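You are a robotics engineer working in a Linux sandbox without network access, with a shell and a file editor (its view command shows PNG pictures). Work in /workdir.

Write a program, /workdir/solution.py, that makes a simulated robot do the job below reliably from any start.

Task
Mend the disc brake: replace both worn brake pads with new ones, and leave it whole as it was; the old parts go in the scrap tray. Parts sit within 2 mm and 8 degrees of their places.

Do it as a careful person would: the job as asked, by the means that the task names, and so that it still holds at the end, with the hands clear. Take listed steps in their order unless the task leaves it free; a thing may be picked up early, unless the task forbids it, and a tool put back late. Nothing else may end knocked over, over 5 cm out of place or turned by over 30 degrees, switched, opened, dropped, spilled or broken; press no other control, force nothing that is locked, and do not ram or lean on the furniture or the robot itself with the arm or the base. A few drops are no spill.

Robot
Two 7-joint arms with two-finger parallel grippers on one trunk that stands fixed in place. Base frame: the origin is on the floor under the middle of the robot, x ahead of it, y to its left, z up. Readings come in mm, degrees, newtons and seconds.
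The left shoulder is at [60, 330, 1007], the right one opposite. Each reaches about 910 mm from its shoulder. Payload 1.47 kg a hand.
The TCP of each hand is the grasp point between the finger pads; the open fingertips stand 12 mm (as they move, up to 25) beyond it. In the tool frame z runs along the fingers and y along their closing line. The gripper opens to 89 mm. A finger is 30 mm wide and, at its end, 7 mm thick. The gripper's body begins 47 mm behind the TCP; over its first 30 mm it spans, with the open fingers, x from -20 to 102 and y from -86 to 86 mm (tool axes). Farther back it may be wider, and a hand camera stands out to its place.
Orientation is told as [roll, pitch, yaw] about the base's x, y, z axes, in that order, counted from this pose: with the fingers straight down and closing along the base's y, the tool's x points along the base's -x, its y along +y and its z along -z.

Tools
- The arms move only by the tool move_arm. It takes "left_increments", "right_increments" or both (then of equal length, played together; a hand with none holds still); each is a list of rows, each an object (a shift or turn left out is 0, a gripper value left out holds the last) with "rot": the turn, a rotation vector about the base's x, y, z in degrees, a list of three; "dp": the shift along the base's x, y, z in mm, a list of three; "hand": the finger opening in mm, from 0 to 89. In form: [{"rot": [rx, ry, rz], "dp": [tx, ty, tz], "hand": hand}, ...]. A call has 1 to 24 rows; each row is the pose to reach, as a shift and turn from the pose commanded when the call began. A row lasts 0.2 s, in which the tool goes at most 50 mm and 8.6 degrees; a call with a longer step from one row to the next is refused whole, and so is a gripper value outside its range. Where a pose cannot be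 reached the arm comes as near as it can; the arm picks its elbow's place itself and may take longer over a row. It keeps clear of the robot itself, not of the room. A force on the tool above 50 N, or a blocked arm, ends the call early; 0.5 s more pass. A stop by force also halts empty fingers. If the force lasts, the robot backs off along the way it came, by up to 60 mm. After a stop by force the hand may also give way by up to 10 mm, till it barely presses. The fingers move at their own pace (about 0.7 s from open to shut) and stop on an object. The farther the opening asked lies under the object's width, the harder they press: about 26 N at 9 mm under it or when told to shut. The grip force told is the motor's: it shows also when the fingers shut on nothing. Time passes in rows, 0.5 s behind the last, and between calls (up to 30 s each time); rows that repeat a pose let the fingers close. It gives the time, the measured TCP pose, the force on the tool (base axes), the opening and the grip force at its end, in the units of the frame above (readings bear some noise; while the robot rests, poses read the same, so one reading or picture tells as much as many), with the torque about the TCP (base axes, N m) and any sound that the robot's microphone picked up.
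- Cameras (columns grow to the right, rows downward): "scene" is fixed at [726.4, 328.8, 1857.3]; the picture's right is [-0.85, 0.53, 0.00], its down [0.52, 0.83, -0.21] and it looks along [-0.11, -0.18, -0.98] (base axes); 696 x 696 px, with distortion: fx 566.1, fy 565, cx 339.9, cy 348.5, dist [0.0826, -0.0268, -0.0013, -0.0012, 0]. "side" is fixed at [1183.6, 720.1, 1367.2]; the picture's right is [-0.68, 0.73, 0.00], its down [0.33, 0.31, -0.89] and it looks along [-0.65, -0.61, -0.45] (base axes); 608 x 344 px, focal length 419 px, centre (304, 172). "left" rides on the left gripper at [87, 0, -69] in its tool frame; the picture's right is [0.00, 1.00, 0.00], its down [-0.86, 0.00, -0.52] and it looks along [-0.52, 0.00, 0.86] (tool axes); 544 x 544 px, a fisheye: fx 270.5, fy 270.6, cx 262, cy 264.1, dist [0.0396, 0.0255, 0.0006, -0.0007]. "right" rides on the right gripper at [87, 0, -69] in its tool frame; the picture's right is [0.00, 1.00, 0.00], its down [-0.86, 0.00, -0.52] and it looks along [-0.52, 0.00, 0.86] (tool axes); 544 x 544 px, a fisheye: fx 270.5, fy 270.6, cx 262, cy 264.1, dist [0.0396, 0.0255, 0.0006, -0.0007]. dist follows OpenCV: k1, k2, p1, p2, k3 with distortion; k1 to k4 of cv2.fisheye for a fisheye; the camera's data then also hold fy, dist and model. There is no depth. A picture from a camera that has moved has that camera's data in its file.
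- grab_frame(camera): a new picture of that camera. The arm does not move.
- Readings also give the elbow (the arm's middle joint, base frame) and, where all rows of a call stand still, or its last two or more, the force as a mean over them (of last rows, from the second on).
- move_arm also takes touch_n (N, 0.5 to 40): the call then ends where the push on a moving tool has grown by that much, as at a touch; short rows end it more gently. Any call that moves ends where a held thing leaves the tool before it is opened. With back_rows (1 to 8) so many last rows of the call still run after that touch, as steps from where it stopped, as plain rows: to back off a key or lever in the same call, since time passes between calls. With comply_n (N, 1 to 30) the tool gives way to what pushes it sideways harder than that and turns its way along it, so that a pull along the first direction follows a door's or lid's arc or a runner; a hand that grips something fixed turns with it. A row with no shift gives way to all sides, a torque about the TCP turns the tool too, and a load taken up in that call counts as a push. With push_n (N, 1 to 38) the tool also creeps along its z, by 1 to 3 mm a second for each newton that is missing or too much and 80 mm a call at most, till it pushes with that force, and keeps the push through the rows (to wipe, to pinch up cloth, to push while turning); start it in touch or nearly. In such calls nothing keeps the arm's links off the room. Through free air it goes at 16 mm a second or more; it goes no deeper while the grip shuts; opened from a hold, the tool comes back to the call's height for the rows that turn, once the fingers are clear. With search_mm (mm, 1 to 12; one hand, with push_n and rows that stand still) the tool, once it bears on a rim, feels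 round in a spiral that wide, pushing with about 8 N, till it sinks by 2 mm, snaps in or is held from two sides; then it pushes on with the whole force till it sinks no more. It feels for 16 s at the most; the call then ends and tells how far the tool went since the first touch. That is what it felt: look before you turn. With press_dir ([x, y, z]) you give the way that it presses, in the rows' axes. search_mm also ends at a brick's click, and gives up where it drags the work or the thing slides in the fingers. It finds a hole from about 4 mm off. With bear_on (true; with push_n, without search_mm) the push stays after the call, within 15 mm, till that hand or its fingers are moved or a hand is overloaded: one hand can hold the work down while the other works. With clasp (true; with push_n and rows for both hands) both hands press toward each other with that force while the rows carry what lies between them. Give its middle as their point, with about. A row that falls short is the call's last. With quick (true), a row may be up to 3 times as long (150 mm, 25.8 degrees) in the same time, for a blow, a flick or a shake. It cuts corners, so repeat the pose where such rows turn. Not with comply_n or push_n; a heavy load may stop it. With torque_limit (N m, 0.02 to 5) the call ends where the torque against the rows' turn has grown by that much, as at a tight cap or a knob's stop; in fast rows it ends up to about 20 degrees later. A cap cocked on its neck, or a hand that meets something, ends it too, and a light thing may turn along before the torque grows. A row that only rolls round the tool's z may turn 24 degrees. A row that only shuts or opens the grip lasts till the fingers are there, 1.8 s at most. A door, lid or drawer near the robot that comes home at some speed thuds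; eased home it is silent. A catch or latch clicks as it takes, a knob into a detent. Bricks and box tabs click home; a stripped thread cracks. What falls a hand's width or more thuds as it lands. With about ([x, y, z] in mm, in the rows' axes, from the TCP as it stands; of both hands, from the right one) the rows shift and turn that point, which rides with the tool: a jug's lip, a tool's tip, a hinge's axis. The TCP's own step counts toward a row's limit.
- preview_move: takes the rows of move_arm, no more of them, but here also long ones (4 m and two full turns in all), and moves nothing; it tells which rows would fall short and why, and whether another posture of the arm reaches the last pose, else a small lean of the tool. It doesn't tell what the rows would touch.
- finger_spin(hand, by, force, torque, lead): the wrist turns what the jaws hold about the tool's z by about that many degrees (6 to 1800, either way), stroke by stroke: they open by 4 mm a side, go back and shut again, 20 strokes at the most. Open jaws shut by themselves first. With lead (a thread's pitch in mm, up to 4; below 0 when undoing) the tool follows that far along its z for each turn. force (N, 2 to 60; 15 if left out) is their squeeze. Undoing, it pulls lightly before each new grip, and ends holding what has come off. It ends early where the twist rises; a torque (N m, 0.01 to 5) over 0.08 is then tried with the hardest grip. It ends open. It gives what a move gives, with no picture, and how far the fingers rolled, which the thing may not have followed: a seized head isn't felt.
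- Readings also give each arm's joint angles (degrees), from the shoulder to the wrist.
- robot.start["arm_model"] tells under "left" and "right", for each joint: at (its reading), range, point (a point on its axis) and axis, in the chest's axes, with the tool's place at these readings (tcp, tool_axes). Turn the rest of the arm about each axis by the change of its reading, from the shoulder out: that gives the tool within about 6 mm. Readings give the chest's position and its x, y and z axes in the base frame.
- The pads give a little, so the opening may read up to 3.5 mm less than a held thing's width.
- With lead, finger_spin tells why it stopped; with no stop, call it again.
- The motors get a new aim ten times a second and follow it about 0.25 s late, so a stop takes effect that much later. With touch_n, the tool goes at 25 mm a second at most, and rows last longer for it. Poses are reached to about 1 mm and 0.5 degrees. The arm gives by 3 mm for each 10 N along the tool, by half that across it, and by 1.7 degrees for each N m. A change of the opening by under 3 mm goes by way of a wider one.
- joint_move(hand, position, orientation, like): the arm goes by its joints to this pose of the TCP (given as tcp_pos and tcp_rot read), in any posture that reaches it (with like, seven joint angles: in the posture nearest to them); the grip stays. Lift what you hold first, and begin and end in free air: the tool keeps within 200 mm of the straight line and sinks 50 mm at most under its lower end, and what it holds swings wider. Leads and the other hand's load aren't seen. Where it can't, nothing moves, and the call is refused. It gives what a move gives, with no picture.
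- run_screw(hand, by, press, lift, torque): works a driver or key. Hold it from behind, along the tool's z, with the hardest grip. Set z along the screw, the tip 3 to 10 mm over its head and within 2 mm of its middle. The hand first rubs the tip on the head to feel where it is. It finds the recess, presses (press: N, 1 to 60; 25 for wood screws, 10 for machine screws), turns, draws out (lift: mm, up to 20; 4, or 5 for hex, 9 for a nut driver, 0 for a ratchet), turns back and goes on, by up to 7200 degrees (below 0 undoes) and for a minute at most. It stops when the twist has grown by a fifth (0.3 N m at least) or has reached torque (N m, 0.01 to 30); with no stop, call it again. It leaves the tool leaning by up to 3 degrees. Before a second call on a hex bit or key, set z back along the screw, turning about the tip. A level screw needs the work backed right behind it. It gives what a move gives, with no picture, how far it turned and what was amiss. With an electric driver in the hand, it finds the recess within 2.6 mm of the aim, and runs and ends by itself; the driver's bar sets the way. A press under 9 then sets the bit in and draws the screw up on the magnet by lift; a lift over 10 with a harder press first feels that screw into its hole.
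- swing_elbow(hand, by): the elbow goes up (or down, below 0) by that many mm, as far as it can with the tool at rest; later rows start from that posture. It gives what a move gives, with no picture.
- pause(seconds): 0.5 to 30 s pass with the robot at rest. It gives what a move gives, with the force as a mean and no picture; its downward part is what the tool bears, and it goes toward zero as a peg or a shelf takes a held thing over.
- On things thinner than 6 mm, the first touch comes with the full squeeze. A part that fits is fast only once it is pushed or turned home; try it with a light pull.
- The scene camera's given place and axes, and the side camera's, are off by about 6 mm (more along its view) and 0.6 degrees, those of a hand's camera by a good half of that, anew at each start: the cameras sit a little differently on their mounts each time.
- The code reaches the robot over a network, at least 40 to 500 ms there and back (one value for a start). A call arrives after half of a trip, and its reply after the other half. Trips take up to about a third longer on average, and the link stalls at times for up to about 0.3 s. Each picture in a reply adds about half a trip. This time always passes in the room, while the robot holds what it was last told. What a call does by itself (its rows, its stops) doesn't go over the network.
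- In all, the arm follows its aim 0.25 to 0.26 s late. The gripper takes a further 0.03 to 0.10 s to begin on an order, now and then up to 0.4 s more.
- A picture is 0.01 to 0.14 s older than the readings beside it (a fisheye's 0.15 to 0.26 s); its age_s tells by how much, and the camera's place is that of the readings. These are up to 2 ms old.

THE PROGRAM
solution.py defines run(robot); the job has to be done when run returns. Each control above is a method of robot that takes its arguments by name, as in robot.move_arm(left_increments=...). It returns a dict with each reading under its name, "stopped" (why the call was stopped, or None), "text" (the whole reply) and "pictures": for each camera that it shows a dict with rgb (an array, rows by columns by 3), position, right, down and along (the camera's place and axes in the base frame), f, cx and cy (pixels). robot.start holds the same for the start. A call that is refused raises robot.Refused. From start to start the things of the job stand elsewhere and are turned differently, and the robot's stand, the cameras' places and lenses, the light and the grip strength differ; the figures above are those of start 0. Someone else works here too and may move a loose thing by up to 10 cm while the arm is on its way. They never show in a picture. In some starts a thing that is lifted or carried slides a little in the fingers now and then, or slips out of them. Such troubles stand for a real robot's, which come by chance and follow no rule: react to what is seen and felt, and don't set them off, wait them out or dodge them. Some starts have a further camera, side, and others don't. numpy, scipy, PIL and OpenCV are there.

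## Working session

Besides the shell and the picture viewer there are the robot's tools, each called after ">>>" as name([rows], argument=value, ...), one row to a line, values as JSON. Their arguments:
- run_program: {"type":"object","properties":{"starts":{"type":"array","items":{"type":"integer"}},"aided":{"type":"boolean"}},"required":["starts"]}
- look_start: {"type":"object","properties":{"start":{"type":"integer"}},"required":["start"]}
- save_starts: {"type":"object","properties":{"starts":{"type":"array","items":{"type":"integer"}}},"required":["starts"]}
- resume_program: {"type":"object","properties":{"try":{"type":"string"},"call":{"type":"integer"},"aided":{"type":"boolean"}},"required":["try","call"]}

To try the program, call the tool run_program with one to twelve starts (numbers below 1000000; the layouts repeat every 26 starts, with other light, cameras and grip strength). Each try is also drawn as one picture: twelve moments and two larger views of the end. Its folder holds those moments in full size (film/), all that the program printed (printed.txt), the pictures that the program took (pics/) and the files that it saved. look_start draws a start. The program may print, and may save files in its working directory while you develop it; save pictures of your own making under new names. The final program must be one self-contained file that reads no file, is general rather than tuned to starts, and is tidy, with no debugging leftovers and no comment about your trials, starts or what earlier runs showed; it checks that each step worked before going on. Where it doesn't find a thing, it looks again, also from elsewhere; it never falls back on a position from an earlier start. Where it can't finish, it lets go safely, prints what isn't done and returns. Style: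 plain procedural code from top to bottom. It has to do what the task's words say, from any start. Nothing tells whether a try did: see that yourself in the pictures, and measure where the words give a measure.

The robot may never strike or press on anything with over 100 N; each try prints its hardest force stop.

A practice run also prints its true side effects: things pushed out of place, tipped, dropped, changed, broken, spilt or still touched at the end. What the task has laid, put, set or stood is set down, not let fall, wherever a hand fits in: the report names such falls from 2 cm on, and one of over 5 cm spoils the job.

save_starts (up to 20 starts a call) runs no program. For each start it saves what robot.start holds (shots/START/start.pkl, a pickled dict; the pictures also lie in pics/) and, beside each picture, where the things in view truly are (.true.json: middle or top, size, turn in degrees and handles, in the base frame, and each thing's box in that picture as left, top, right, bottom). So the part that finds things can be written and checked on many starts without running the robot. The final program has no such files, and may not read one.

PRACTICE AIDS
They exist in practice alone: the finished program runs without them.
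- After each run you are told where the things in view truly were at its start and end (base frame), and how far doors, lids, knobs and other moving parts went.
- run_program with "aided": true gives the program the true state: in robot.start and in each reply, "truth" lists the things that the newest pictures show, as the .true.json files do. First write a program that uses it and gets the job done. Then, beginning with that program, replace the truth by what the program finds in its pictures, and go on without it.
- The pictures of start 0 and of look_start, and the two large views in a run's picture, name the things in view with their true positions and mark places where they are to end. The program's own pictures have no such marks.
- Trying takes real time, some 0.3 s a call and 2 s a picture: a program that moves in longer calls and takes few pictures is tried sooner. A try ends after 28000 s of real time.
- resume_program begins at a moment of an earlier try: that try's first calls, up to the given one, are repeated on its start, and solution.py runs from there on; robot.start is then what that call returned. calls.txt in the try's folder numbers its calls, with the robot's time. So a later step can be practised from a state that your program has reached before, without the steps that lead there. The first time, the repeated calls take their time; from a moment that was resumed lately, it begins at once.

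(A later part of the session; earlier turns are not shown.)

```bash
cd /workdir; cat src/f_find.py src/g_survey.py src/h_parts.py
```

```text
# ---------------------------------------------------------------- finding the fixtures

def tints(logs):
    """Redness, blueness and, with less weight, brightness of log colours."""
    return logs @ np.array([[1, 0, 0], [-1, -1, 0.4], [0, 1, 0]], np.float32)


def colour_map(view, colour):
    """How surely, from 0 to 1, each pixel has this colour."""
    red, green, blue = np.moveaxis(view["log"], 2, 0)
    lead = {"red": np.minimum(red - green - 0.62, red - blue - 0.55),
            "brown": np.min([2 * (red - green - 0.12) - 0.9 * (green - blue), 0.85 - red + green, green - blue + 0.08], 0),
            "black": 2.7 - view["log"].max(2),
            "yellow": np.minimum(green - blue - 0.62, 0.4 - np.abs(red - green - 0.15)),
            "wood": np.minimum(3 * (0.16 - np.abs(red - green - 0.2)), 2 * (0.22 - np.abs(green - blue - 0.35))),
            "green": np.minimum(green - red - 0.2, green - blue - 0.15),
            "dull blue": blue - red - 0.32,
            "blue": np.maximum(blue - red - 0.92, np.minimum(blue - red - 0.22, 3 * (blue - 5.38)))}[colour]
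    return np.clip(0.5 + lead / 0.3, 0, 1)


def colour_patches(view, colour, height, smallest, largest):
    """Middles of the patches of this colour, taken to be at this height, whose size in mm² fits."""
    _, _, stats, middles = cv2.connectedComponentsWithStats(np.uint8(colour_map(view, colour) > 0.5))
    if len(middles) < 2:
        return np.empty((0, 3))
    points = on_level(view, middles[1:], height)
    areas = stats[1:, 4] * (length(points - eye_pose(view)[:3, 3]) / view["f"]) ** 2
    return points[(areas > smallest) & (areas < largest) & (length(points[:, :2]) < 1300)]


def standing(places):
    """Poses on the bench from rows of x, y and yaw."""
    places = np.asarray(places, float)
    return shift(places[..., 0], places[..., 1], world["bench"]) @ turn(Z, places[..., 2])


def likeness(views, marks, poses, face=None):
    """How well each pose of a colour pattern agrees with the views: the correlations, summed."""
    points, expected = carry(poses, marks[0]), tints(marks[1])
    total = np.zeros(len(poses))
    for view in views:
        pixels = project(view, points)
        weights = (inside(view, pixels) * sample(view["free"], pixels))[..., None]
        count = weights.sum(1, keepdims=True) + 1e-6
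        seen, meant = ((values - (values * weights).sum(1, keepdims=True) / count) * weights
                       for values in (tints(sample(view["log"], pixels)), expected))
        spread = ((seen ** 2).sum((1, 2)) + 0.02 * count.ravel()) * ((expected - expected.mean(0)) ** 2).sum()
        score = np.maximum((seen * meant).sum((1, 2)), 0) / np.sqrt(spread)
        if face is not None:
            score *= (unit(eye_pose(view)[:3, 3] - points.mean(1)) * (poses[:, :3, :3] @ face)).sum(1) > 0.1
        total += score ** 3
    return total ** (1 / 3)


def best_place(views, patterns, places, step, face=None):
    """The place (x, y, yaw), at or near one of those given, at which the patterns fit best; and how well."""
    if not len(places):
        return None, 0.0
    moves = combinations((0, -1, 1), (0, -1, 1), (0, -1, 1)).T * step
    for keep, scale in ((8, 1), (6, 0.6), (4, 0.6), (2, 0.3), (1, 0.3), (1, 0.15), (1, 0)):
        scores = np.concatenate([np.mean([likeness(views, marks, standing(some), face) for marks in patterns], 0)
                                 for some in np.array_split(places, len(places) // 500 + 1)])
        order = np.argsort(-scores)[:keep]
        best, places = places[order[0]], np.unique((places[order, None] + scale * moves).reshape(-1, 3), axis=0)
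    return best, scores.max()


def places_from_colour(views, colour, height, sizes, yaws):
    points = np.concatenate([colour_patches(view, colour, world["bench"] + height, *sizes) for view in views])
    return np.array([(x, y, yaw) for x, y, _ in points for yaw in yaws])


def find_brake(views):
    places = places_from_colour(views, "red", 122, (60, 1500), range(-180, 180, 8))
    place, score = best_place(views, [BRAKE_PATTERN, RACK_PATTERN], places, (6, 6, 4))
    return (standing(place), score) if score > 0.6 else (None, score)


def find_tray(views):
    places = places_from_colour(views, "yellow", 18, (1500, 20000), range(0, 180, 10))
    place, score = best_place(views, [TRAY_PATTERN], places, (12, 12, 6))
    if score < 0.6:
        return None, score
    shapes = [dict(view, tone=60 * colour_map(view, "yellow")[..., None]) for view in views if view["camera"] in HANDS]
    place = fit_edges(shapes, lambda place: placed(standing(place), TRAY_LOOKS), place, np.full(3, 0.003),
                      placed(world["brake"], BRAKE), (20, 14, 8, 5, 3, 2))[0]
    return standing(place), score


def find_bottle(views):
    places = np.concatenate([places_from_colour(views, "green", height, (500, 15000), [0]).reshape(-1, 3) for height in (70, 110)])
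    place, score = best_place(views, [BOTTLE_PATTERN], places, (15, 15, 0))
    return (standing(place), score) if score > 0.6 else (None, score)


def find_leaflet(views):
    brake = world["brake"]
    x, y, yaw = combinations(range(-300, 301, 20), range(200, 601, 20), range(-120, -59, 8))
    places = np.c_[carry(brake, np.c_[x, y, 0 * x])[:, :2], yaw + np.degrees(np.arctan2(brake[1, 0], brake[0, 0]))]
    place, score = best_place(views, [LEAFLET_PATTERN], places, (12, 12, 4), face=-BOARD[:3, 1])
    return (standing(place), score) if score > 0.45 else (None, score)


def find_bolt(view, point, reach):
    """Pixel of the bright bolt head within reach of the point, or None."""
    steps = np.arange(-3 * (reach + 5), 3 * (reach + 5) + 1) / 3
    x, y = np.meshgrid(steps, steps)
    pixels = project(view, point + np.stack([x, y, 0 * x], -1))
    patch = sample(view["rgb"].min(2).astype(np.float32), pixels, cv2.INTER_CUBIC)
    middle = slice(3 * reach, -3 * reach)
    disc = np.clip(5 - 1.5 * np.hypot(x, y)[middle, middle], 0, 1).astype(np.float32)
    scores = cv2.matchTemplate(patch, disc, cv2.TM_CCOEFF_NORMED)
    row, column = np.unravel_index(scores.argmax(), scores.shape)
    if scores[row, column] < 0.72 or min(row, column) == 0 or max(row, column) == 6 * reach:
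        return None
    fine = [(after - before) / (4 * peak - 2 * before - 2 * after)
            for before, peak, after in (scores[row, column - 1:column + 2], scores[row - 1:row + 2, column])]
    pixel = project(view, point + np.append((np.array([column, row]) + fine) / 3 - reach, 0))
    return pixel if inside(view, pixel, 12) else None


def calibrate(hand, views):
    """Fit the camera's mount and the places of brake and rack to the eight bolts. True if they agree."""
    def fixtures(values):
        brake = world["brake"] @ shift(*values[6:9]) @ turn(Z, values[9])
        return brake, brake @ RACK_BESIDE_BRAKE @ shift(*values[10:12]) @ turn(Z, values[12])

    def bolts(values):
        return np.concatenate([carry(pose, BOLTS[name]) for name, pose in zip(BOLTS, fixtures(values))])

    values = np.append(world[hand]["mount"], np.zeros(7))
    stiffness = np.repeat([0.03, 0.3, 0.01, 0.5, 0.01, 0.6, 1.2], [3, 3, 2, 1, 1, 2, 1])
    for reach in (12, 6, 2):
        points, found = bolts(values), []
        standing_there = join(*map(placed, fixtures(values), (BRAKE, RACK)))
        for view in views:
            shown = ~hidden(points, eye_pose(view)[:3, 3], join(view["robot"], standing_there))
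            found += [(view, k, find_bolt(view, points[k], reach)) for k in np.nonzero(shown)[0]]
        found = [entry for entry in found if entry[2] is not None]

        def misses(trial):
            heads = bolts(trial)
            return np.concatenate([project(view, heads[k], trial[:6]) - pixel for view, k, pixel in found] + [stiffness * trial])

        result = least_squares(misses, values, loss="soft_l1" if reach > 6 else "cauchy", f_scale=reach / 5)
        values = result.x
        world[hand]["mount"] = values[:6]
    met = np.array([k for _, k, _ in found], int)[length(result.fun[:-13].reshape(-1, 2)) < 0.9]
    world['dbg']=(found,result.fun)
    print("CAL", len(found), len(met), np.median(np.abs(result.fun[:-13])).round(3), values.round(2))
    if min((met < 4).sum(), (met >= 4).sum()) < 8 or len(set(met)) < 6:
        return False
    world["brake"], world["rack"] = fixtures(values)
    world["bench"] = world["brake"][2, 3]
    return True


# ---------------------------------------------------------------- looking round

def angle_between(first, second):
    return np.degrees(np.arccos(np.clip((unit(first) * unit(second)).sum(-1), -1, 1)))


def look_at(hand, points, distances, earlier=(), without=()):
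    """Picture the points from one of the distances, from a side unlike those of the earlier views."""
    middle = points.mean(0)
    yaw, lean, roll, aim, distance = combinations(range(0, 360, 20), (-40, -20, 0, 20, 40), (-25, 0, 25), (5, 28), distances)
    tools = shift(*middle) @ turn(Z, yaw) @ turn(Y, lean) @ turn(X, roll) @ DOWNWARD
    tools = tools @ shift(*-(world[hand]["lens"] + distance[:, None] * (turn(Y, -aim)[:, :3, 2])).T)
    fixed, load = obstacles(hand), load_of(hand)
    tools = tools[clearance(placed(tools, load), fixed) > FREE_AIR + 6]
    joints, reached = postures(hand, tools)
    reached &= arm_clearance(hand, joints, load, fixed) > FREE_AIR + 6
    tools, joints = tools[reached], joints[reached]
    eyes = carry(tools, world[hand]["lens"][None])[:, 0]
    in_the_way = surroundings(without) if world["surveyed"] else join()
    scores = 3 - 3 * hidden(points, eyes[:, None], in_the_way).mean(1) - length(eyes - middle) / min(distances)
    scores -= np.abs(joints - joints_of(hand)).max(1) / 400 + (angle_between(eyes - middle, Z) / 60) ** 4
    scores += np.minimum(limit_margin(hand, joints), 15) / 60
    scores += np.min([np.minimum(angle_between(eyes - middle, view["given"][:3, 3] - middle), 45) / 30
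                      + np.minimum(length(difference(view["tool"], tools)[1]), 80) / 100 for view in earlier] or [0], 0)
    for choice in np.argsort(-scores)[:6]:
        if route(hand, joints[choice]) is not None:
            travel(hand, joints[choice])
            return picture_at_rest(hand)
    raise Trouble("the %s hand finds no place to look from" % hand)


def picture_at_rest(hand):
    world["readings"] = world["robot"].pause(seconds=0.5)
    return dict(take_picture(hand), tool=tool_pose(hand))


def set_brake(pose):
    world["brake"], world["rack"] = pose, pose @ RACK_BESIDE_BRAKE
    seat_old_parts()


def seat_old_parts():
    world["parts"].update(zip(WORN_PADS, world["brake"] @ SEATS["brake", "pad"][0]))
    world["parts"].update({name: world["brake"] @ SEATS["brake", name][0][0] for name in ("spacer", "pin")})


def bolt_points():
    return np.concatenate([carry(world[name], points) for name, points in BOLTS.items()])


def wake(robot):
    """Take in the robot's build and state. Returns the first views."""
    start = robot.start
    chest = shift(*start["chest position"])
    chest[:3, :3] = Rotation.from_matrix(np.array(start["chest axes"]).T).as_matrix()
    world.update(robot=robot, readings=start, chest=chest, bench=BENCH_HEIGHT, surveyed=False, parts={}, unsure=set(), hand=None)
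    for hand in HANDS:
        world[hand] = build_arm(start["arm_model"][hand], chest)
        world[hand].update(aim=tool_pose(hand), lens=carry(inverse(tool_pose(hand)), start["pictures"][hand]["position"]))
    return [make_view(camera, picture) for camera, picture in start["pictures"].items()]


def use(hand):
    """Make this the working hand; the other stands by."""
    if world["hand"] != hand:
        stand_by(other_hand(hand))
        world["hand"] = hand


FINDERS = {"tray": find_tray, "bottle": find_bottle, "leaflet": find_leaflet}


def look_round(names, views):
    """Find the named things that stand round the brake, looking from more places while one of them is missing."""
    views, looks = list(views), []
    for x, y in ((0, -60), (0, 130), (130, -60), (-110, 30), (120, 200), (60, -180), (-90, 200)):
        looks.append(look_at(world["hand"], carry(world["brake"], [[x, y, 40]]), (420, 480, 540), looks))
        if len(looks) >= 3:
            found = {name: FINDERS[name](views + looks)[0] for name in names}
            if all(pose is not None for pose in found.values()):
                break
    if found["tray"] is None:
        raise Trouble("the scrap tray is nowhere to be seen")
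    world.update(found)
    return looks


# ---------------------------------------------------------------- finding the loose parts

CHANCE = np.random.default_rng(1)


def middle_of(name):
    """The middle of the part's coloured portion."""
    boxes = part_boxes(name)[:PARTS[name]["coloured"]]
    return ((boxes[:, :3, 3] - boxes[:, 3, :3]).min(0) + (boxes[:, :3, 3] + boxes[:, 3, :3]).max(0)) / 2


def alike(name):
    """The other things of the part's colour."""
    colour = PARTS[name]["colour"]
    return join(placed(world["tray"], TRAY) if colour == "yellow" else join(),
                *[placed(pose, part_boxes(other)) for other, pose in world["parts"].items()
                  if other != name and PARTS[other]["colour"] == colour])


def colour_shares(view, colour, pixels, blur):
    """How surely the pixels show a part of this colour. Black tells nothing, nor dull blue in front of the blue stand."""
    def shares(shade):
        return sample(cv2.GaussianBlur(colour_map(view, shade), (0, 0), blur), pixels)

    if colour != "blue":
        return np.maximum(shares(colour), shares("black") / 2)
    on_stand = covers(view, pixels, grown(placed(world["brake"], BRAKE), 0.7))
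    return np.maximum(shares("blue"), shares("dull blue") * np.where(on_stand, 0.35, 1))


def lines_of_sight(name, views, middle, spacing):
    """Rays round the middle: origins, directions, free lengths and how much each speaks for the part (-1 to 1)."""
    grid = combinations(*[np.arange(-40, 40, spacing)] * 2).T
    grid, lines = grid[length(grid) < 40], []
    for view in views:
        eye = eye_pose(view)[:3, 3]
        across = unit(np.cross(middle - eye, view["given"][:3, 1]))
        points = middle + grid @ [across, unit(np.cross(middle - eye, across))]
        pixels, directions = project(view, points), unit(points - eye)
        shares = colour_shares(view, PARTS[name]["colour"], pixels, 0.4 * spacing * view["f"] / length(middle - eye))
        enter, leave = trace(eye, directions, grown(surroundings([name]), -0.5))
        free = np.where((enter < leave) & (enter > 0), enter, 2000).min(1, initial=2000)
        weights = (2 * shares - 1) * inside(view, pixels) * sample(view["free"], pixels) * spacing ** 2
        weights[covers(view, pixels, grown(alike(name), 0.5))] = 0
        lines.append(np.c_[np.tile(eye, (len(grid), 1)), directions, free, weights])
    return np.concatenate(lines)


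def agreement(name, poses, lines):
    """For each pose of the part, the summed say of the rays that meet its coloured faces, and the most it could be."""
    totals, coloured = [], PARTS[name]["coloured"]
    for some in np.array_split(poses, len(poses) * len(lines) // 30000 + 1):
        enter, leave = trace(carry(inverse(some), lines[:, :3]), lines[:, 3:6] @ some[:, :3, :3], part_boxes(name))
        depths = np.where(enter < leave, enter, np.inf)
        met = depths[..., :coloured].min(2) < np.minimum(lines[:, 6], depths[..., coloured:].min(2, initial=np.inf))
        totals.append([met @ lines[:, 7], met @ (lines[:, 7] != 0).astype(float) * np.abs(lines[:, 7]).max()])
    return np.concatenate(totals, 1)


def shows(name, view, pose):
    """How well, from -1 to 1, a view bears out that the part has this pose; 0 if it can't tell."""
    total, most = agreement(name, pose[None], lines_of_sight(name, [view], carry(pose, middle_of(name)), 1.5))[:, 0]
    return total / max(most, 60)


def stands_out(name, view, seat):
    """How far, by the view, the part stands out of a seat; infinite if it doesn't show there."""
    rises, lines = np.arange(-3, 25, 0.5), lines_of_sight(name, [view], carry(seat["pose"], middle_of(name)), 1.2)
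    totals = agreement(name, shift(*np.outer(unit(seat["out"]), rises)) @ seat["pose"], lines)[0]
    return rises[totals.argmax()] if totals.max() > 20 else np.inf


def fit_part(name, views, frames, mounting, freedom, doubt):
    """The frame, near one of those given, in which the mounted part fits the views best; and how well, 1 being good.

    The frames vary by the three shifts and turns that freedom marks; doubt tells, in mm, how far poses are from likely ones.
    """
    part, others, free = PARTS[name], surroundings([name]), np.eye(6)[np.array(freedom, bool)]
    middle = carry(frames @ mounting, middle_of(name)[None]).mean((0, 1))
    coarse, fine = (lines_of_sight(name, views, middle, spacing) for spacing in part["grain"] * np.array([2, 1]))

    def jostle(*shape):
        return CHANCE.normal(size=shape + (6,)) * [1, 1, 1, 3, 3, 3] * freedom

    def polish(frame):
        values, share = fit_edges(views, lambda values: placed(frame @ nudge(values @ free) @ mounting, part["looks"]),
                                  np.zeros(len(free)), free @ np.repeat([1.0, 0.25], 3), others)
        frame = frame @ nudge(values @ free)
        total, most = agreement(name, frame[None] @ mounting, fine)[:, 0]
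        return frame, share * max(total, 0) / max(most, 100) / part["clear"] / (1 + 0.1 * doubt(frame[None] @ mounting)[0])

    found, scores = [polish(frames[0])], agreement(name, frames @ mounting, coarse)[0]
    for keep, spread, lines in ((80, 3, coarse), (60, 3, coarse), (40, 2, coarse), (30, 1.5, coarse),
                                (16, 1, fine), (10, 0.7, fine), (8, 0.5, fine), (6, 0.3, fine)):
        steps = jostle(keep, 24) * spread * (np.arange(24) > 0)[:, None]
        trials = (frames[np.argsort(-scores)[:keep], None] @ nudge(steps)).reshape(-1, 4, 4)
        scores = (agreement(name, trials @ mounting, lines)[0] / (1 + 0.02 / spread * doubt(trials @ mounting))).reshape(keep, 24)
        frames, scores = trials[24 * np.arange(keep) + scores.argmax(1)], scores.max(1)
    if name == "pin" and all(freedom):
        frames = join(frames, shift(*frames[scores.argmax(), :3, 3]) @ turn(Z, range(0, 360, 10)) @ turn(Y, 5))
    found += [polish(frame) for frame in frames]
    for _ in range(6):
        found.append(polish(max(found, key=lambda entry: entry[1])[0] @ nudge(jostle())))
    world['dbg']=np.array([f[1] for f in found])
    return max(found, key=lambda entry: entry[1])


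def locate(name, views, near):
    """The pose of a part that rests on something close to a point, and how well it fits the views."""
    def unrest(poses):
        return np.maximum(np.abs(clearance(placed(poses, part_boxes(name)), others)) - 0.7, 0)

    others, centring = surroundings([name]), shift(*-middle_of(name))
    frames = shift(*(near + CHANCE.normal(0, 3, (5000, 3))).T)
    frames[:, :3, :3] = Rotation.from_quat(CHANCE.normal(size=(5000, 4))).as_matrix()
    if name in world["parts"] and length(carry(world["parts"][name], middle_of(name)) - near) < 20:
        frames[0] = world["parts"][name] @ inverse(centring)
    frame, quality = fit_part(name, views, frames, centring, [1] * 6, unrest)
    if name == "pin":
        frame = frame @ turn(X, np.degrees(np.arctan2(-frame[2, 1], frame[2, 2])))
    return frame @ centring, quality


def likeliest_place(name, views, centre, reach, rejected=()):
    """The point within reach of the centre at which the views agree best on the part's colour, or None."""
    steps, heights = np.arange(-reach, reach, 4.0), np.array([4.0, 14, 26, 44, 100])
    points = combinations(heights + world["bench"], steps + centre[0], steps + centre[1]).T[:, [1, 2, 0]].reshape(len(heights), -1, 3)
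    votes, voters = np.zeros((2,) + points.shape[:2])
    for view in views:
        eye, pixels = eye_pose(view)[:3, 3], project(view, points)
        weights = inside(view, pixels) * sample(view["free"], pixels) * 250 / length(points - eye)
        weights[:3] *= ~hidden(points[1], eye, surroundings([name]))
        shares = sample(colour_map(view, PARTS[name]["colour"]), pixels)
        shares[shares > 0] *= ~covers(view, pixels[shares > 0], grown(alike(name), 3))
        votes, voters = votes + weights * shares, voters + weights
    blur = part_boxes(name)[0, 3, 1] / 8 * np.array([0, 1, 1])
    votes, voters = (gaussian_filter(values.reshape(len(heights), len(steps), -1), blur).ravel() for values in (votes, voters))
    points = points.reshape(-1, 3)
    scores = votes / (voters + 0.3) - length(points - centre) / 3000
    for height, thing, span in ((44, "rack", 160), (100, "brake", 55)):
        scores[(points[:, 2] == world["bench"] + height) & (length((points - world[thing][:3, 3])[:, :2]) > span)] = 0
    for point in rejected:
        scores[length((points - point)[:, :2]) < 25] = 0
    return points[scores.argmax()] if scores.max() > 0.08 else None
```

```bash
cd /workdir; cat src/i_plan.py
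```

```text
# ---------------------------------------------------------------- planning grasps and seats

FINGER_GAP, STEEP = 3.5, -0.35
ESCAPES = np.array([distance * unit(Z + lean * turn(Z, yaw)[:3, 0]) for distance in (15, 25, 40, 60, 85)
                    for lean, yaw in [(0, 0)] + [(0.7, yaw) for yaw in range(0, 360, 45)]])


def make_seat(pose, place, out=8 * Z, steps=None, cost=0.0):
    return dict(pose=pose, place=place, out=out, steps=steps, cost=cost)


def fixture_seats(name, place):
    poses, out, steps = SEATS[place, PARTS[name]["kind"]]
    axes = world[place][:3, :3]
    return [make_seat(world[place] @ pose, place, axes @ out, np.array(steps) @ axes.T) for pose in poses]


def seat_of(name):
    """Where the part is: in a seat of a fixture, though maybe not home, or loose."""
    pose = world["parts"][name]
    for seat in fixture_seats(name, "brake") + fixture_seats(name, "rack"):
        offset, twist = difference(seat["pose"], pose)
        rise = offset @ unit(seat["out"])
        if length(offset - rise * unit(seat["out"])) < 5 and rise < 0.8 * length(seat["out"]) and length(twist) < 15:
            return dict(seat, home=seat["pose"], pose=pose, rise=rise)
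    in_tray = np.abs(carry(inverse(world["tray"]) @ pose, middle_of(name))) < TRAY[0, 3, :3] + [-6, -6, 28]
    return make_seat(pose, "tray" if in_tray.all() else "bench")


def lying(name, spot, lean, yaw):
    """The part's poses with its lowest corner over the spot's level."""
    poses = turn(Z, yaw) @ turn(Y, lean) @ shift(*-middle_of(name))
    boxes = placed(poses, part_boxes(name))
    lowest = (boxes[..., 2, 3] - (np.abs(boxes[..., 2, :3]) * boxes[..., 3, :3]).sum(-1)).min(-1)
    return spot @ shift(0.0, 0.0, -lowest) @ poses


def tray_seats(name):
    """Ways to lay the part in the tray; the flatter it lies when let go, the better."""
    x, y, lean, yaw = combinations((-26, 0, 26), (-11, 0, 11), (-90, -75, -60, -45, -25, 25, 45, 60, 73), range(0, 360, 45))
    poses = lying(name, world["tray"] @ shift(x, y, 4.0), lean, yaw)
    walls = join(placed(world["tray"], TRAY[1:]), surroundings([name, "tray"])[1:])
    gaps = clearance(placed(poses, part_boxes(name)), walls, 6)
    costs = 8 * np.cos(np.radians(lean)) ** 3 + 4 / np.maximum(gaps, 0.1) + 2 * (x == 0)
    return [make_seat(pose, "tray", cost=cost) for pose, cost in zip(poses[gaps > 2], costs[gaps > 2])]


def bench_seats(name):
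    """Ways to lay the part down on bare bench near the rack."""
    places = carry(world["rack"], combinations(range(-150, 151, 30), range(-30, 211, 30), [0]).T)
    ground = places[:, None] + spots(12, (-42, 42, -42, 42, 0, 0))
    wood, seen = np.zeros((2,) + ground.shape[:2])
    for view in world["survey"]:
        pixels = project(view, ground)
        shown = inside(view, pixels) * sample(view["free"], pixels) * ~hidden(ground, eye_pose(view)[:3, 3], surroundings())
        wood, seen = wood + shown * sample(colour_map(view, "wood"), pixels), seen + shown
    room = clearance(placed(shift(*places.T), solid((0, 0, 0, 0, 5, 150))), surroundings([name])[1:], 90)
    room *= (wood / (seen + 0.1)).mean(1) > 0.7
    chosen = []
    while room.max() > 40 and len(chosen) < 6:
        chosen.append(places[room.argmax()])
        room[length(places - chosen[-1]) < 50] = 0
    rests = PARTS[name]["rests"]
    leans, yaws = combinations([*rests, *([-60, -30, 0, 30, 55] if holder_of(name) else [])], range(0, 360, 30))
    return [make_seat(pose, "bench", cost=50 * (lean not in rests))
            for place in chosen for pose, lean in zip(lying(name, shift(*place), leans, yaws), leans)]


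def free_seats(name, place):
    if place in ("tray", "bench"):
        return tray_seats(name) if place == "tray" else bench_seats(name)
    in_the_way = [placed(pose, part_boxes(other)) for other, pose in world["parts"].items() if other != name
                  and (PARTS[other]["kind"] == PARTS[name]["kind"] or seat_of(other)["place"] != "brake")]
    return [seat for seat in fixture_seats(name, place) if clearance(
        placed(shift(*np.outer(seat["out"], [0, 0.5, 1])) @ seat["pose"], part_boxes(name)), join(*in_the_way)).min() > 1.5]


def hand_at(tools, width, opening):
    """The room that the hand takes as it shuts from the opening on the width; its body counts as bulkier than it is."""
    boxes = gripper(width, opening)
    boxes[8:] = grown(boxes[8:], 2.5)
    return placed(tools, boxes)


def make_grasps(tools, width, opening, costs):
    """Records of the tool's pose and the hand's room in the part's frame, the fingers' two widths and the cost."""
    boxes = hand_at(tools, width, opening)
    grasps = np.zeros(len(tools), [("tool", float, (4, 4)), ("room", float, boxes.shape[1:]),
                                   ("width", float), ("opening", float), ("cost", float)])
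    for field, values in zip(grasps.dtype.names, (tools, boxes, width, opening, costs)):
        grasps[field] = values
    return grasps


def grasp_choices(hand, name, poses, skew=0.0):
    """Ways to grip the part from above in any of the poses, square to its faces or by chance up to skew degrees off.

    A scant hold costs, and so does a poor sight of the end that leads.
    """
    part, choices = PARTS[name], []
    table = combinations(range(-180, 180, 15), (0, 180), (1, 2.4, 4, 6, 8, 10.5, 13), (-10, -7, -3.5, 0, 3.5, 7, 10))
    for rank, grip in enumerate(part["grips"]):
        tilt, flip, bite, aside = np.tile(table, 6) if skew else table
        frame, (depth, half, height) = np.vstack([grip[:3], [0, 0, 0, 1]]), grip[3, :3]
        tip, opening = tip_length(2 * half), 2 * half + 2 * FINGER_GAP + skew / 3
        askew = CHANCE.uniform(-1, 1, (len(tilt), 3)) * [skew, min(skew, 7), skew]
        tools = frame @ turn(Y, tilt) @ turn(askew) @ shift(aside, 0.0, tip - bite) @ turn(Z, flip) @ DOWNWARD
        costs = np.sqrt(rank) + np.abs(aside) / 25 + np.maximum(8 - bite, 0) / 10 + length(askew[:, ::2]) / 4
        downward = (np.unique(poses[:, 2, :3].round(2), axis=0) @ tools[:, :3, 2].T < STEEP).any(0)
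        tools, costs = tools[downward], costs[downward]
        local = carry(inverse(tools) @ frame, spots(1.5, *[(-depth, depth, y, y, -height, height) for y in (-half, half)]))
        cover = (np.abs(local[..., 0]) < np.where(local[..., 2] < tip - 2.5, 15, 12.5)) & (local[..., 2] < tip)
        cover = np.min([side.mean(1) for side in np.split(cover, 2, 1)], 0)
        tools, costs = tools[cover > 0.5], (costs + 9 * (1 - cover))[cover > 0.5]
        eyes = carry(tools, world[hand]["lens"][None])[:, 0]
        costs += np.maximum(8 - angle_between(frame[:3, 3] - eyes, part["lead"] - eyes), 0) / 3
        usable = clearance(placed(tools, gripper(opening - 4, opening)[:6]), part["boxes"], 2) > 0.8
        choices.append(make_grasps(tools[usable], 2 * half, opening, costs[usable]))
    return np.concatenate(choices)


def between_fingers(way, tool):
    """The way without its share along the fingers' closing line."""
    return way - tool[..., :3, 1] * (way * tool[..., :3, 1]).sum(-1, keepdims=True)


def holding_costs(hand, name, seats, grasps):
    """For each seat and grasp, the cost of holding the part there and drawing it out; infinite if that can't be done."""
    fixed, costs = surroundings([name]), np.full((len(seats), len(grasps)), np.inf)
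    poses, outs = (np.array([seat[key] for seat in seats]).reshape(shape) for key, shape in (("pose", (-1, 4, 4)), ("out", (-1, 3))))
    pairs = np.argwhere(poses[:, 2, :3] @ grasps["tool"][:, :3, 2].T < STEEP)
    for some in np.array_split(pairs, len(pairs) // 2000 + 1):
        s, g = some.T
        gaps = np.full(len(s), np.inf)
        for share, things in ((0, fixed[:1]), (0, fixed), (1, fixed), (0.5, fixed), (0.2, fixed)):
            ways = between_fingers(outs[s], poses[s] @ grasps["tool"][g])
            gaps = np.minimum(gaps, clearance(placed(shift(*share * ways.T) @ poses[s], grasps["room"][g]), things, 5))
            s, g, gaps = s[gaps > 0.3], g[gaps > 0.3], gaps[gaps > 0.3]
        if len(s):
            tools = poses[s] @ grasps["tool"][g]
            joints, reached = postures(hand, tools)
            reached &= solve(hand, shift(*(outs[s] + ESCAPES[0]).T) @ tools, joints, 5)[1]
            arm_gaps = clearance(arm_boxes(hand, joints), no_go([name]), 40)
            lean = angle_between(tools[:, :3, 2], -Z) / 45
            cost = (3 / (gaps + 0.3) + 20 / np.maximum(arm_gaps, 1) + lean ** 2 + lean ** 6 / 2
                    + 8 / (np.maximum(limit_margin(hand, joints), 0) + 4))
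            costs[s, g] = np.where(reached & (arm_gaps > FREE_AIR + 4), cost, np.inf)
    return costs


def way_out(hand, name, seat, grasp):
    """The tool's poses from the seat to free air, with or without the part, and the posture at their end; or None."""
    fixed, held = surroundings([name]), placed(inverse(grasp["tool"]), part_boxes(name))
    home, opened = seat["pose"] @ grasp["tool"], gripper(grasp["opening"])
    start = shift(*between_fingers(seat["out"], home)) @ home
    ends = shift(*ESCAPES.T) @ start
    joints, free = solve(hand, ends, np.repeat(postures(hand, start[None])[0], len(ends), 0), 8)
    left_behind = placed(seat["pose"], part_boxes(name))
    free &= arm_clearance(hand, joints, join(hand_at(np.eye(4), grasp["width"], grasp["opening"]), held), no_go([name])) > FREE_AIR + 1
    free &= clearance(placed(ends, opened), left_behind) > FREE_AIR + 1
    drawn_out = placed(shift(*np.outer(start[:3, 3] - home[:3, 3], [0, 0.3, 0.6, 1])) @ home, held)
    gaps = clearance(drawn_out, fixed)
    free &= seat["steps"] is not None or gaps.min() > min(gaps[0], 0) - 1
    for share in (0.05, 0.12, 0.25, 0.45, 0.7):
        tools = shift(*share * ESCAPES.T) @ start
        free &= clearance(hand_at(tools, grasp["width"], grasp["opening"]), fixed) > 1
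        free &= clearance(placed(tools, held), fixed) > min(gaps[-1], 1) - 0.5
        free &= clearance(placed(tools, opened), left_behind) > 0.8
    if not free.any():
        return None
    return dict(hand=hand, seat=seat, grasp=grasp, poses=[home, start, ends[free.argmax()]], joints=joints[free.argmax()])


def best_transfer(hand, name, seats, whim=0.0, skew=0.0):
    """The way by which to take the part (None if it is held) and the way by which to put it in a seat; or None."""
    held = world[hand]["holds"] == name
    if held:
        grasps, costs = world[hand]["grasp"][None], np.zeros(1)
    else:
        grasps = grasp_choices(hand, name, world["parts"][name][None], skew)
        costs = grasps["cost"] + holding_costs(hand, name, [seat_of(name)], grasps)[0] + whim * CHANCE.random(len(grasps))
        usable = np.argsort(costs)[:min(np.isfinite(costs).sum(), 20000 // (len(seats) + 1))]
        grasps, costs = grasps[usable], costs[usable]
    table = holding_costs(hand, name, seats, grasps) + costs
    table += (np.array([seat["cost"] for seat in seats]) + whim * CHANCE.random(len(seats)))[:, None]
    for _ in range(40):
        if not np.isfinite(table).any():
            break
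        s, g = np.unravel_index(table.argmin(), table.shape)
        taking = None if held else way_out(hand, name, seat_of(name), grasps[g])
        putting = way_out(hand, name, seats[s], grasps[g])
        if putting and (held or taking):
            return taking, putting
        table[s if held or taking else slice(None), g] = np.inf
    return None


def with_onward_costs(hand, name, seats, goals):
    """The seats, each with the cost added of going on from it to one of the goals; a high one where that can't be done."""
    grasps = grasp_choices(hand, name, np.array([goal["pose"] for goal in goals]).reshape(-1, 4, 4))
    costs = holding_costs(hand, name, goals, grasps) + np.array([goal["cost"] for goal in goals])[:, None]
    costs = grasps["cost"] + costs.min(0, initial=np.inf)
    onward = (holding_costs(hand, name, seats, grasps[np.isfinite(costs)]) + costs[np.isfinite(costs)]).min(1, initial=40)
    return [dict(seat, cost=seat["cost"] + cost) for seat, cost in zip(seats, onward)]


def next_transfer(name, place, whim):
    """The ways for the part's next move toward the place: straight there, or else to the rack or bench for a new grip.

    The brake is served from the rack alone, where the part stands square.
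    """
    holder, now = holder_of(name), seat_of(name)["place"]
    stations = {"brake": ["brake", "rack", "bench"], "rack": ["rack", "bench"], "tray": ["tray", "bench"], "bench": ["bench"]}[place]
    if place == "brake" and (holder or now not in ("brake", "rack")):
        stations = stations[1:]
    hands = [holder] if holder else [world["best hand"], other_hand(world["best hand"])]
    for skew, hand, station in itertools.product((0,) if holder else (0, 10, 18, 25, 25), hands, stations):
        if station != now or station != "rack" or place == "rack" or holder:
            seats = free_seats(name, station)
            if station == "bench":
                seats = with_onward_costs(world["best hand"], name, seats, free_seats(name, "tray" if place == "tray" else "rack"))
            ways = best_transfer(hand, name, seats, whim, skew)
            if ways:
                return ways
    raise Trouble("there is no way to move the %s" % name)
```

```bash
cd /workdir; cat src/j_handle.py src/k_run.py; cat dev.py
```

```text
# ---------------------------------------------------------------- handling a part

def look_over(points):
    """Fresh views of the bench round the points, from the fixed camera and from high above."""
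    use(world["best hand"])
    views = []
    for point in points:
        views.append(look_at(world["hand"], point[None], (400, 470, 540), views))
    return views + [take_picture("scene")]


def tray_has_moved(view):
    """Whether the view shows bare bench where the tray should be."""
    points = carry(world["tray"], spots(8, (-50, 50, -35, 35, 6, 6)))
    pixels = project(view, points)
    in_the_way = join(surroundings(["tray"]), placed(view["tool"], load_of(view["camera"])))
    shown = inside(view, pixels) * sample(view["free"], pixels) * ~hidden(points, eye_pose(view)[:3, 3], grown(in_the_way, 3))
    return shown @ sample(colour_map(view, "wood"), pixels) > 0.1 * shown.sum() + 3


def follow_tray():
    """Find the tray anew; what lay in it has gone along."""
    before, contents = world["tray"], [name for name in world["parts"] if seat_of(name)["place"] == "tray"]
    look_round(["tray"], [take_picture("scene")])
    move = max(world["tray"] @ EITHER_WAY @ inverse(before), key=lambda move: move[0, 0])
    world["parts"].update({name: move @ world["parts"][name] for name in contents})


def take_in(name, pose):
    """Note the part's pose as it was seen, but for what its seat settles better than pictures do."""
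    world["parts"][name] = pose
    world["unsure"].discard(name)
    seat = seat_of(name)
    if abs(seat.get("rise", np.inf)) < 2.5:
        if seat["place"] == "brake":
            world["parts"][name] = seat["home"]
        elif name == "pin":
            world["parts"][name] = seat["home"] @ shift((inverse(seat["home"]) @ pose)[0, 3])
        else:
            world["parts"][name] = shift(0, 0, -seat["rise"]) @ pose


def find(name):
    """Take a close look at the part: where it is thought to be, or else wherever its colour shows."""
    known, rejected, overview = name in world["parts"], [], world["survey"]
    centre = near = carry(world["parts"][name], middle_of(name)) if known else world["rack"][:3, 3]
    for attempt in range(6):
        if attempt % 2:
            overview = look_over(carry(world["brake"], [[-60, -110, 0], [60, 0, 0], [-60, 90, 0]]))
        if attempt or not known:
            near = likeliest_place(name, overview, centre, 380, rejected)
        if near is None:
            continue
        views, hands = [], [world["best hand"], other_hand(world["best hand"])]
        while len(views) < 3 and near is not None and hands:
            try:
                use(hands[0])
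                views.append(look_at(hands[0], near + spots(12, (-18, 18, -18, 18, 0, 8)), (130, 170, 220), views, [name]))
            except Trouble:
                hands.pop(0)
        if any(tray_has_moved(view) for view in views):
            follow_tray()
        spot, fits = likeliest_place(name, views, near, 28), [(None, 0)]
        while spot is not None and len(fits) < 5 and fits[-1][1] < 0.75:
            fits.append(locate(name, views, spot))
        pose, quality = max(fits, key=lambda fit: fit[1])
        if quality > 0.33:
            return take_in(name, pose)
        rejected.append(near)
    raise Trouble("the %s is nowhere to be seen" % name)


def gripping(hand):
    grasp = world[hand]["grasp"]
    return grasp["width"] - 4.5 < opening_of(hand) < grasp["opening"] - 4 and world["readings"][hand + "_gripper_force"] > 8


def let_go(hand):
    """Open the fingers; what they held is taken to be where they are, till it has been looked at."""
    name, grasp = world[hand]["holds"], world[hand]["grasp"]
    world["parts"][name] = tool_pose(hand) @ inverse(grasp["tool"])
    world["unsure"].add(name)
    world[hand]["holds"] = None
    set_opening(hand, grasp["opening"])


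def withdraw(hand, poses, force):
    """Go back from a seat to free air. A part that sticks at three tries, or slips, is left behind."""
    for pose in poses[1:]:
        for attempt in range(6):
            if slide(hand, pose, step=3 if attempt else 5, rest=0, touch_n=force + 2 * attempt):
                break
            if world[hand]["holds"] and (attempt == 2 or not gripping(hand)):
                let_go(hand)
        else:
            raise Trouble("the %s hand is caught" % hand)


def take(name, way):
    """Grip the part and bring it to free air."""
    hand, grasp, (home, start, hover) = way["hand"], way["grasp"].copy(), way["poses"]
    use(hand)
    set_opening(hand, grasp["opening"])
    travel(hand, way["joints"], hover)
    world["unsure"].add(name)
    if shows(name, picture_at_rest(hand), world["parts"][name]) < -0.15:
        raise Trouble("the %s is no longer where it was" % name)
    if slide(hand, start, step=4, rest=0, touch_n=3):
        slide(hand, home, step=2, touch_n=3)
    offset, twist = difference(np.eye(4), inverse(home) @ tool_pose(hand))
    if length(offset) < 2:
        grasp["tool"] = grasp["tool"] @ nudge(np.append(offset, twist) * [1, 0, 1, 0, 1, 0])
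        world[hand].update(holds=name, grasp=grasp)
        set_opening(hand, max(grasp["width"] - 12, 0))
        if not gripping(hand):
            let_go(hand)
    withdraw(hand, way["poses"], 20 if way["seat"]["place"] == "brake" else 10)
    if world[hand]["holds"] != name or not gripping(hand):
        raise Trouble("the %s did not come away in the fingers" % name)
    world["unsure"].discard(name)


def measure_hold(hand, view):
    """See whether the part has slid in the fingers, and if so take its new place there. Returns how far it went.

    The camera tells little about shifts along its own line of sight, so these alone don't count.
    """
    def shifts(poses):
        return between_fingers(carry(poses, ends) - expected, view["tool"])

    name, grasp = world[hand]["holds"], world[hand]["grasp"]
    pivot = view["tool"] @ shift(0, 0, tip_length(grasp["width"]) - 5)
    freedom = [0, 1, 1, 0, 0, 0] if name == "pin" else [1, 1, 1, 0, 1, 0]
    mounting = inverse(pivot) @ view["tool"] @ inverse(grasp["tool"])
    ends = np.array([PARTS[name]["lead"], PARTS[name]["grips"][0, :3, 3]])
    expected = carry(pivot @ mounting, ends)
    slides = CHANCE.normal(size=(600, 6)) * [3, 0, 4, 0, 12, 0] * freedom * (np.arange(600) > 0)[:, None]
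    frame, quality = fit_part(name, [view], pivot @ nudge(slides), mounting, freedom, lambda poses: length(shifts(poses)).mean(1) / 2)
    moved = shifts(frame @ mounting)
    if quality < 0.33 or length(np.cross(moved, unit(expected - eye_pose(view)[:3, 3]))).max() < 1.2:
        return 0.0
    grasp["tool"] = inverse(frame @ shift(0, (inverse(frame) @ pivot)[1, 3]) @ mounting) @ view["tool"]
    return length(moved).max()


def feel_in(hand, home, seat, firm):
    """Bring the held part home; where it meets a rim, lift it a little and try beside that. True once it is in.

    The arm ends each move a little off its aim, so the middle of the search is tried again and again. A firm push is for
    the pin: once its tip is in the first hole, it has to line the others up and snap into its catch.
    """
    axis, pattern = unit(seat["out"]), np.unique(combinations(range(-3, 4), range(-2, 3)).T @ seat["steps"], axis=0)
    pattern = pattern[np.argsort(length(pattern))]
    pattern = np.concatenate([pattern[:1], pattern[:5], pattern[:15]])
    centre, tried, deepest, short = np.zeros(3), 0, np.inf, length(seat["out"])
    for _ in range(45):
        beside = centre + pattern[tried]
        if deepest < np.inf:
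            slide(hand, shift(*2.5 * axis) @ world[hand]["aim"], rest=0)
            slide(hand, shift(*beside + axis * (short + 2.5)) @ home, rest=1, touch_n=6)
        slide(hand, shift(*beside - 2.5 * axis) @ home, step=1.2, touch_n=min(3.5 + tried / 4, 8))
        if firm and (tool_pose(hand)[:3, 3] - home[:3, 3]) @ axis < 30 and gripping(hand):
            slide(hand, shift(*beside - 5 * axis) @ home, step=1.2, touch_n=min(12 + tried, 20))
        error = tool_pose(hand)[:3, 3] - home[:3, 3]
        short = error @ axis
        if short < 1.3 or not gripping(hand):
            return gripping(hand)
        centre, tried, deepest = ((beside + error - short * axis) / 2, 1, short) if short < deepest - 1.5 < np.inf else (
            centre, tried + 1, min(short, deepest))
        if tried == len(pattern) or (short < 4 and tried > 4):
            break
    return short < 4


def put(name, way):
    """Carry the held part to its seat, set it in, let go and leave."""
    hand, seat = way["hand"], way["seat"]
    travel(hand, way["joints"], way["poses"][2])
    view = picture_at_rest(hand)
    if not gripping(hand):
        raise Trouble("the %s has slipped out" % name)
    if seat["place"] == "tray" and tray_has_moved(view):
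        follow_tray()
        raise Trouble("the tray is no longer where it was")
    if measure_hold(hand, view) > 5:
        raise Trouble("the %s has slid in the fingers" % name)
    poses = seat["pose"] @ world[hand]["grasp"]["tool"] @ inverse(way["poses"][0]) @ way["poses"]
    down = slide(hand, poses[1], step=4, rest=0, touch_n=3)
    if down and seat["steps"] is not None:
        down = feel_in(hand, poses[0], seat, firm=(name, seat["place"]) == ("pin", "brake"))
    elif down:
        down = not slide(hand, shift(0, 0, -6) @ poses[0], step=1.2, touch_n=2.5) and tool_pose(hand)[2, 3] < poses[0][2, 3] + 7
    if down or not gripping(hand):
        let_go(hand)
    withdraw(hand, poses, 20)
    if not down:
        raise Trouble("the %s did not go into its place" % name)
    if seat["place"] == "brake" and abs(stands_out(name, picture_at_rest(hand), seat)) < 2.5:
        take_in(name, seat["pose"])


def is_in(name, place):
    if holder_of(name) or name in world["unsure"]:
        return False
    seat = seat_of(name)
    return seat["place"] == place and seat.get("rise", 0) < 2.5


def bring(name, place):
    """Move the part, by as many transfers as it takes, till it is seen to be in the place."""
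    setbacks = 0
    for _ in range(24):
        if name in world["unsure"]:
            find(name)
        if is_in(name, place):
            return
        taking, putting = next_transfer(name, place, min(setbacks, 3))
        try:
            if taking:
                take(name, taking)
            put(name, putting)
        except Trouble as trouble:
            print("Setback:", trouble)
            setbacks += 1
            world["readings"] = world["robot"].pause(seconds=1)
            if holder_of(name) and not gripping(holder_of(name)):
                let_go(holder_of(name))
            if setbacks > 8:
                break
    raise Trouble("the %s could not be brought to the %s" % (name, place))


# ---------------------------------------------------------------- the job

def search_brake(views):
    """Find the brake roughly: in the first views, or else with the arms out of the way and from the hands."""
    for hand in HANDS:
        rise = world["bench"] + TALLEST + 60 - tool_pose(hand)[2, 3]
        if rise > 0:
            slide(hand, shift(0, 0, rise) @ tool_pose(hand))
    for hand, x, y in [("right", 520, -100), ("right", 480, -420), ("left", 520, 100), ("left", 480, 420), (None, 0, 0)]:
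        brake = find_brake(views)[0]
        if brake is not None:
            return set_brake(brake)
        if hand:
            use(hand)
            views += [look_at(hand, np.array([[x, y, world["bench"]]]), (480, 540, 600)), take_picture("scene")]
    raise Trouble("the brake is nowhere to be seen")


def survey(views):
    """Find the fixtures, choose the working hand, and gauge its camera on the bolts of brake and rack."""
    search_brake(views)
    spans = {hand: length(world["brake"][:3, 3] - world[hand]["points"][0]) - 15 * (hand == "right") for hand in HANDS}
    hand = world["best hand"] = "right" if spans["right"] < 620 else min(spans, key=spans.get)
    use(hand)
    views = views + [take_picture("scene")]
    overview, close = look_round(FINDERS, views), []
    world["surveyed"] = True
    for _ in range(9):
        brake = find_brake(close if len(close) >= 5 else views + overview)[0] if len(close) in (0, 5, 7) else None
        if brake is not None:
            set_brake(brake)
        if len(close) >= 5 and calibrate(hand, close):
            break
        close.append(look_at(hand, bolt_points(), (210, 260, 330), close))
    else:
        raise Trouble("the bolts of brake and rack can't be made out")
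    seat_old_parts()
    world["survey"] = overview + close
    world["tray"] = next(pose for pose in (find_tray(world["survey"])[0], world["tray"]) if pose is not None)


def near_rack(name):
    slots = join(*[placed(seat["pose"], part_boxes(part)) for part in ("pin", "spacer") for seat in fixture_seats(part, "rack")[:1]])
    return clearance(placed(world["parts"][name][None], part_boxes(name)), slots)[0] < 14


def set_down(hand):
    """Be rid of what the hand holds: in the rack, on the bench, or else on whatever is below."""
    name = world[hand]["holds"]
    for place in ("rack", "bench", "bench"):
        try:
            if world[hand]["holds"]:
                put(name, next_transfer(name, place, 1)[1])
        except Trouble as trouble:
            print("Setback:", trouble)
    if world[hand]["holds"]:
        above = world[hand]["aim"]
        slide(hand, shift(0, 0, world["bench"] - above[2, 3]) @ above, step=4, touch_n=3)
        let_go(hand)
        slide(hand, above, step=4, touch_n=10)


def clear_hands():
    for hand in HANDS:
        set_down(hand)
    for _ in range(3):
        try:
            return stand_by(world["hand"] or "right")
        except Trouble as trouble:
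            print("Setback:", trouble)
            slide(world["hand"] or "right", shift(0, 0, 40) @ world[world["hand"] or "right"]["aim"], step=5, touch_n=8)


def run(robot):
    steps = [("pin", "rack"), ("spacer", "rack"), *[(name, "tray") for name in WORN_PADS],
             *[(name, "brake") for name in NEW_PADS], ("spacer", "brake"), ("pin", "brake")]
    try:
        survey(wake(robot))
        for name in NEW_PADS:
            find(name)
        for name in NEW_PADS:
            if near_rack(name):
                bring(name, "rack")
        while steps:
            try:
                bring(*steps[0])
            except Trouble as trouble:
                if [name for name, _ in steps[:2]] != NEW_PADS:
                    raise
                print("Setback:", trouble)
                set_down(world["hand"])
                steps[:2] = steps[1::-1]
            else:
                steps.pop(0)
        print("The brake has its new pads, and the worn ones are in the scrap tray.")
    except Trouble as trouble:
        print("Gave up:", trouble)
        print("Not done:", ", ".join("%s to the %s" % step for step in steps))
    clear_hands()
import lib, numpy as np, cv2, itertools
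from lib import start, frame_true, save, grid, loadpic
np.set_printoptions(precision=2,suppress=True,linewidth=200)
def wire(im,c,boxes,col,scale=1,off=(0,0)):
    for b in boxes:
        for ax in range(3):
            for s in itertools.product((-1,1),repeat=2):
                w=np.zeros((8,3));w[:,ax]=np.linspace(-1,1,8);w[:,[a for a in range(3) if a!=ax]]=s
                P=(w*b[3,:3])@b[:3,:3].T+b[:3,3]
                if ((P-c['position'])@c['along']).min()<10: continue
                uv=(lib.project(c,P)+.5)*scale-.5+off
                if np.abs(uv).max()<5000: cv2.polylines(im,[np.int32(uv*8)],False,col,1,cv2.LINE_AA,3)
import main as M
def oldview(path,tool=None,opening=89):
    c=loadpic(path); cam=c.get('camera') or path.split('_')[-1][:-4]
    g=M.shift(*c['position']); g[:3,:3]=M.Rotation.from_matrix(np.stack([c['right'],c['down'],c['along']],1)).as_matrix()
    t=g@M.inverse(CAM)
    M.tool_pose=lambda h:t; M.opening_of=lambda h:opening
    return M.make_view(cam,c)
CAM=M.shift(87.,0,-69); CAM[:3,:3]=M.Rotation.from_matrix(np.array([[0,1,0],[-0.856,0,-0.517],[-0.517,0,0.856]]).T).as_matrix()
def asdict(v):
    e=M.eye_pose(v); c=dict(v); c['position']=e[:3,3]; c['right'],c['down'],c['along']=e[:3,:3].T; return c
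def closeup(v,target,mm=70,size=480,boxes=(),others=None,gamma=0.6,wires=(),text=None):
    c=asdict(v); target=np.array(target,float); d=np.linalg.norm(c['position']-target)
    w=lib.virt(c,target,-c['down'],size*d/mm,(size,size)); im=(255*(w['rgb']/255.)**gamma).astype(np.uint8)
    for b in boxes:
        i,wh,ax=M.outer_edges(b); P=M.box_points(b,i,wh)
        P=P[M.outline(v,b,P,b[i,:3,ax],M.join() if others is None else others)[0]]
        for u in lib.project(w,P) if len(P) else []:
            if abs(u).max()<5000: cv2.circle(im,(int(u[0]*8),int(u[1]*8)),int(8*size/400),(255,255,0),-1,cv2.LINE_AA,3)
    for b in wires: wire(im,w,b,(0,255,0))
    if text: cv2.putText(im,text,(3,16),0,0.5,(255,255,255),1,cv2.LINE_AA)
    return im
def boot(s):
    st=start(s);W=M.world;W.clear();W['readings']=st;W['bench']=820.
    chest=M.shift(*st['chest position']);chest[:3,:3]=np.array(st['chest axes']).T;W['chest']=chest
    for h in M.HANDS: W[h]=M.build_arm(st['arm_model'][h],chest)
    return st
def yawof(T): return np.degrees(np.arctan2(T[1,0],T[0,0]))
def wrap(a,p=360): return (a+p/2)%p-p/2
def alltruth(s):
    d={}
    for k in (s%26,s%26+26):
        if k<46:
            for n,v in frame_true(k)[2].items():
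                if len(v)>len(d.get(n,[])): d[n]=v
    return d
import pickle, glob
def loadlog(run):
    L=pickle.load(open(glob.glob(f'/workdir/runs/{run}/log.pkl')[0],'rb'))
    M.world.clear();M.world.update(L['world'])
    for k,vs in L.items():
        if k in('world','truth'): continue
        for v in vs: M.develop(v) if hasattr(M,'develop') else v.update(tone=16*np.sqrt(v['rgb'].astype(np.float32)),log=np.log(cv2.GaussianBlur(v['rgb'].astype(np.float32),(0,0),0.7)+8))
    return L
def truebrake(s):
    O,a,d=frame_true(s%26); return M.shift(*O,820.)@M.turn(M.Z,a)
def logof(s): return loadlog(('013' if s in(0,2,3,4,5,6,7,8,9,10) else '014' if s<18 else '015')+'_start%d'%s)
def truepads(L): return [t for t in L['truth'] if t['name']=='new brake pad'][:2]
def fullworld(s):
    L=logof(s);W=M.world;W['parts']={};rack=W['rack'];M.set_brake(W['brake']);W['rack']=rack
    R={**pickle.load(open('/workdir/p0.pkl','rb')),**pickle.load(open('/workdir/p1.pkl','rb'))}
    for i,n in enumerate(M.NEW_PADS): W['parts'][n]=R[s,i]
    for h in M.HANDS: W[h]['holds']=None;W[h]['links']=M.build_arm(start(s)['arm_model'][h],W['chest'])['links']
    W['hand']=L['cal'][0]['camera'];W['survey']=L['over'][1:]+L['cal']
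    return L
    
def gdesc(name,g):
    gr=M.PARTS[name]['grips'];T=g['tool']
    ks=[k for k in range(len(gr)) if abs(2*gr[k,3,1]-g['width'])<.01]
    k=min(ks,key=lambda k:np.linalg.norm(M.carry(M.inverse(T),gr[k,:3,3])-[0,0,20]))
    G=M.inverse(np.vstack([gr[k,:3],[0,0,0,1]]))@T;c=M.inverse(G)[:3,3]
    return 'g%d th%d%s b%.0f a%.0f'%(k,round(np.degrees(np.arctan2(-G[0,2],-G[2,2]))),'f' if G[1,1]<0 else '',M.tip_length(g['width'])-c[2],c[0])
def truefurniture(L):
    W=M.world
    for t in L['truth']:
        if t['name']=='scrap tray': W['tray']=M.shift(*t['centre'][:2],820.)@M.turn(M.Z,t['yaw'])
def stripped():
    W=M.world
    for n in M.WORN_PADS: W['parts'].pop(n)
    for n in ('pin','spacer'): W['parts'][n]=M.fixture_seats(n,'rack')[0]['pose']

def develop(v):
    v=dict(v);v.update(tone=16*np.sqrt(v['rgb'].astype(np.float32)),log=np.log(cv2.GaussianBlur(v['rgb'].astype(np.float32),(0,0),0.7)+8));return v
def entry(run,i):
    L=pickle.load(open(glob.glob(f'/workdir/runs/{run}/log.pkl')[0],'rb'));e=L['log'][i]
    M.world.clear();M.world.update(e['world']);M.world['survey']=[develop(v) for v in L['survey']]
    e['views']=[develop(v) for v in e['views']];return e
```

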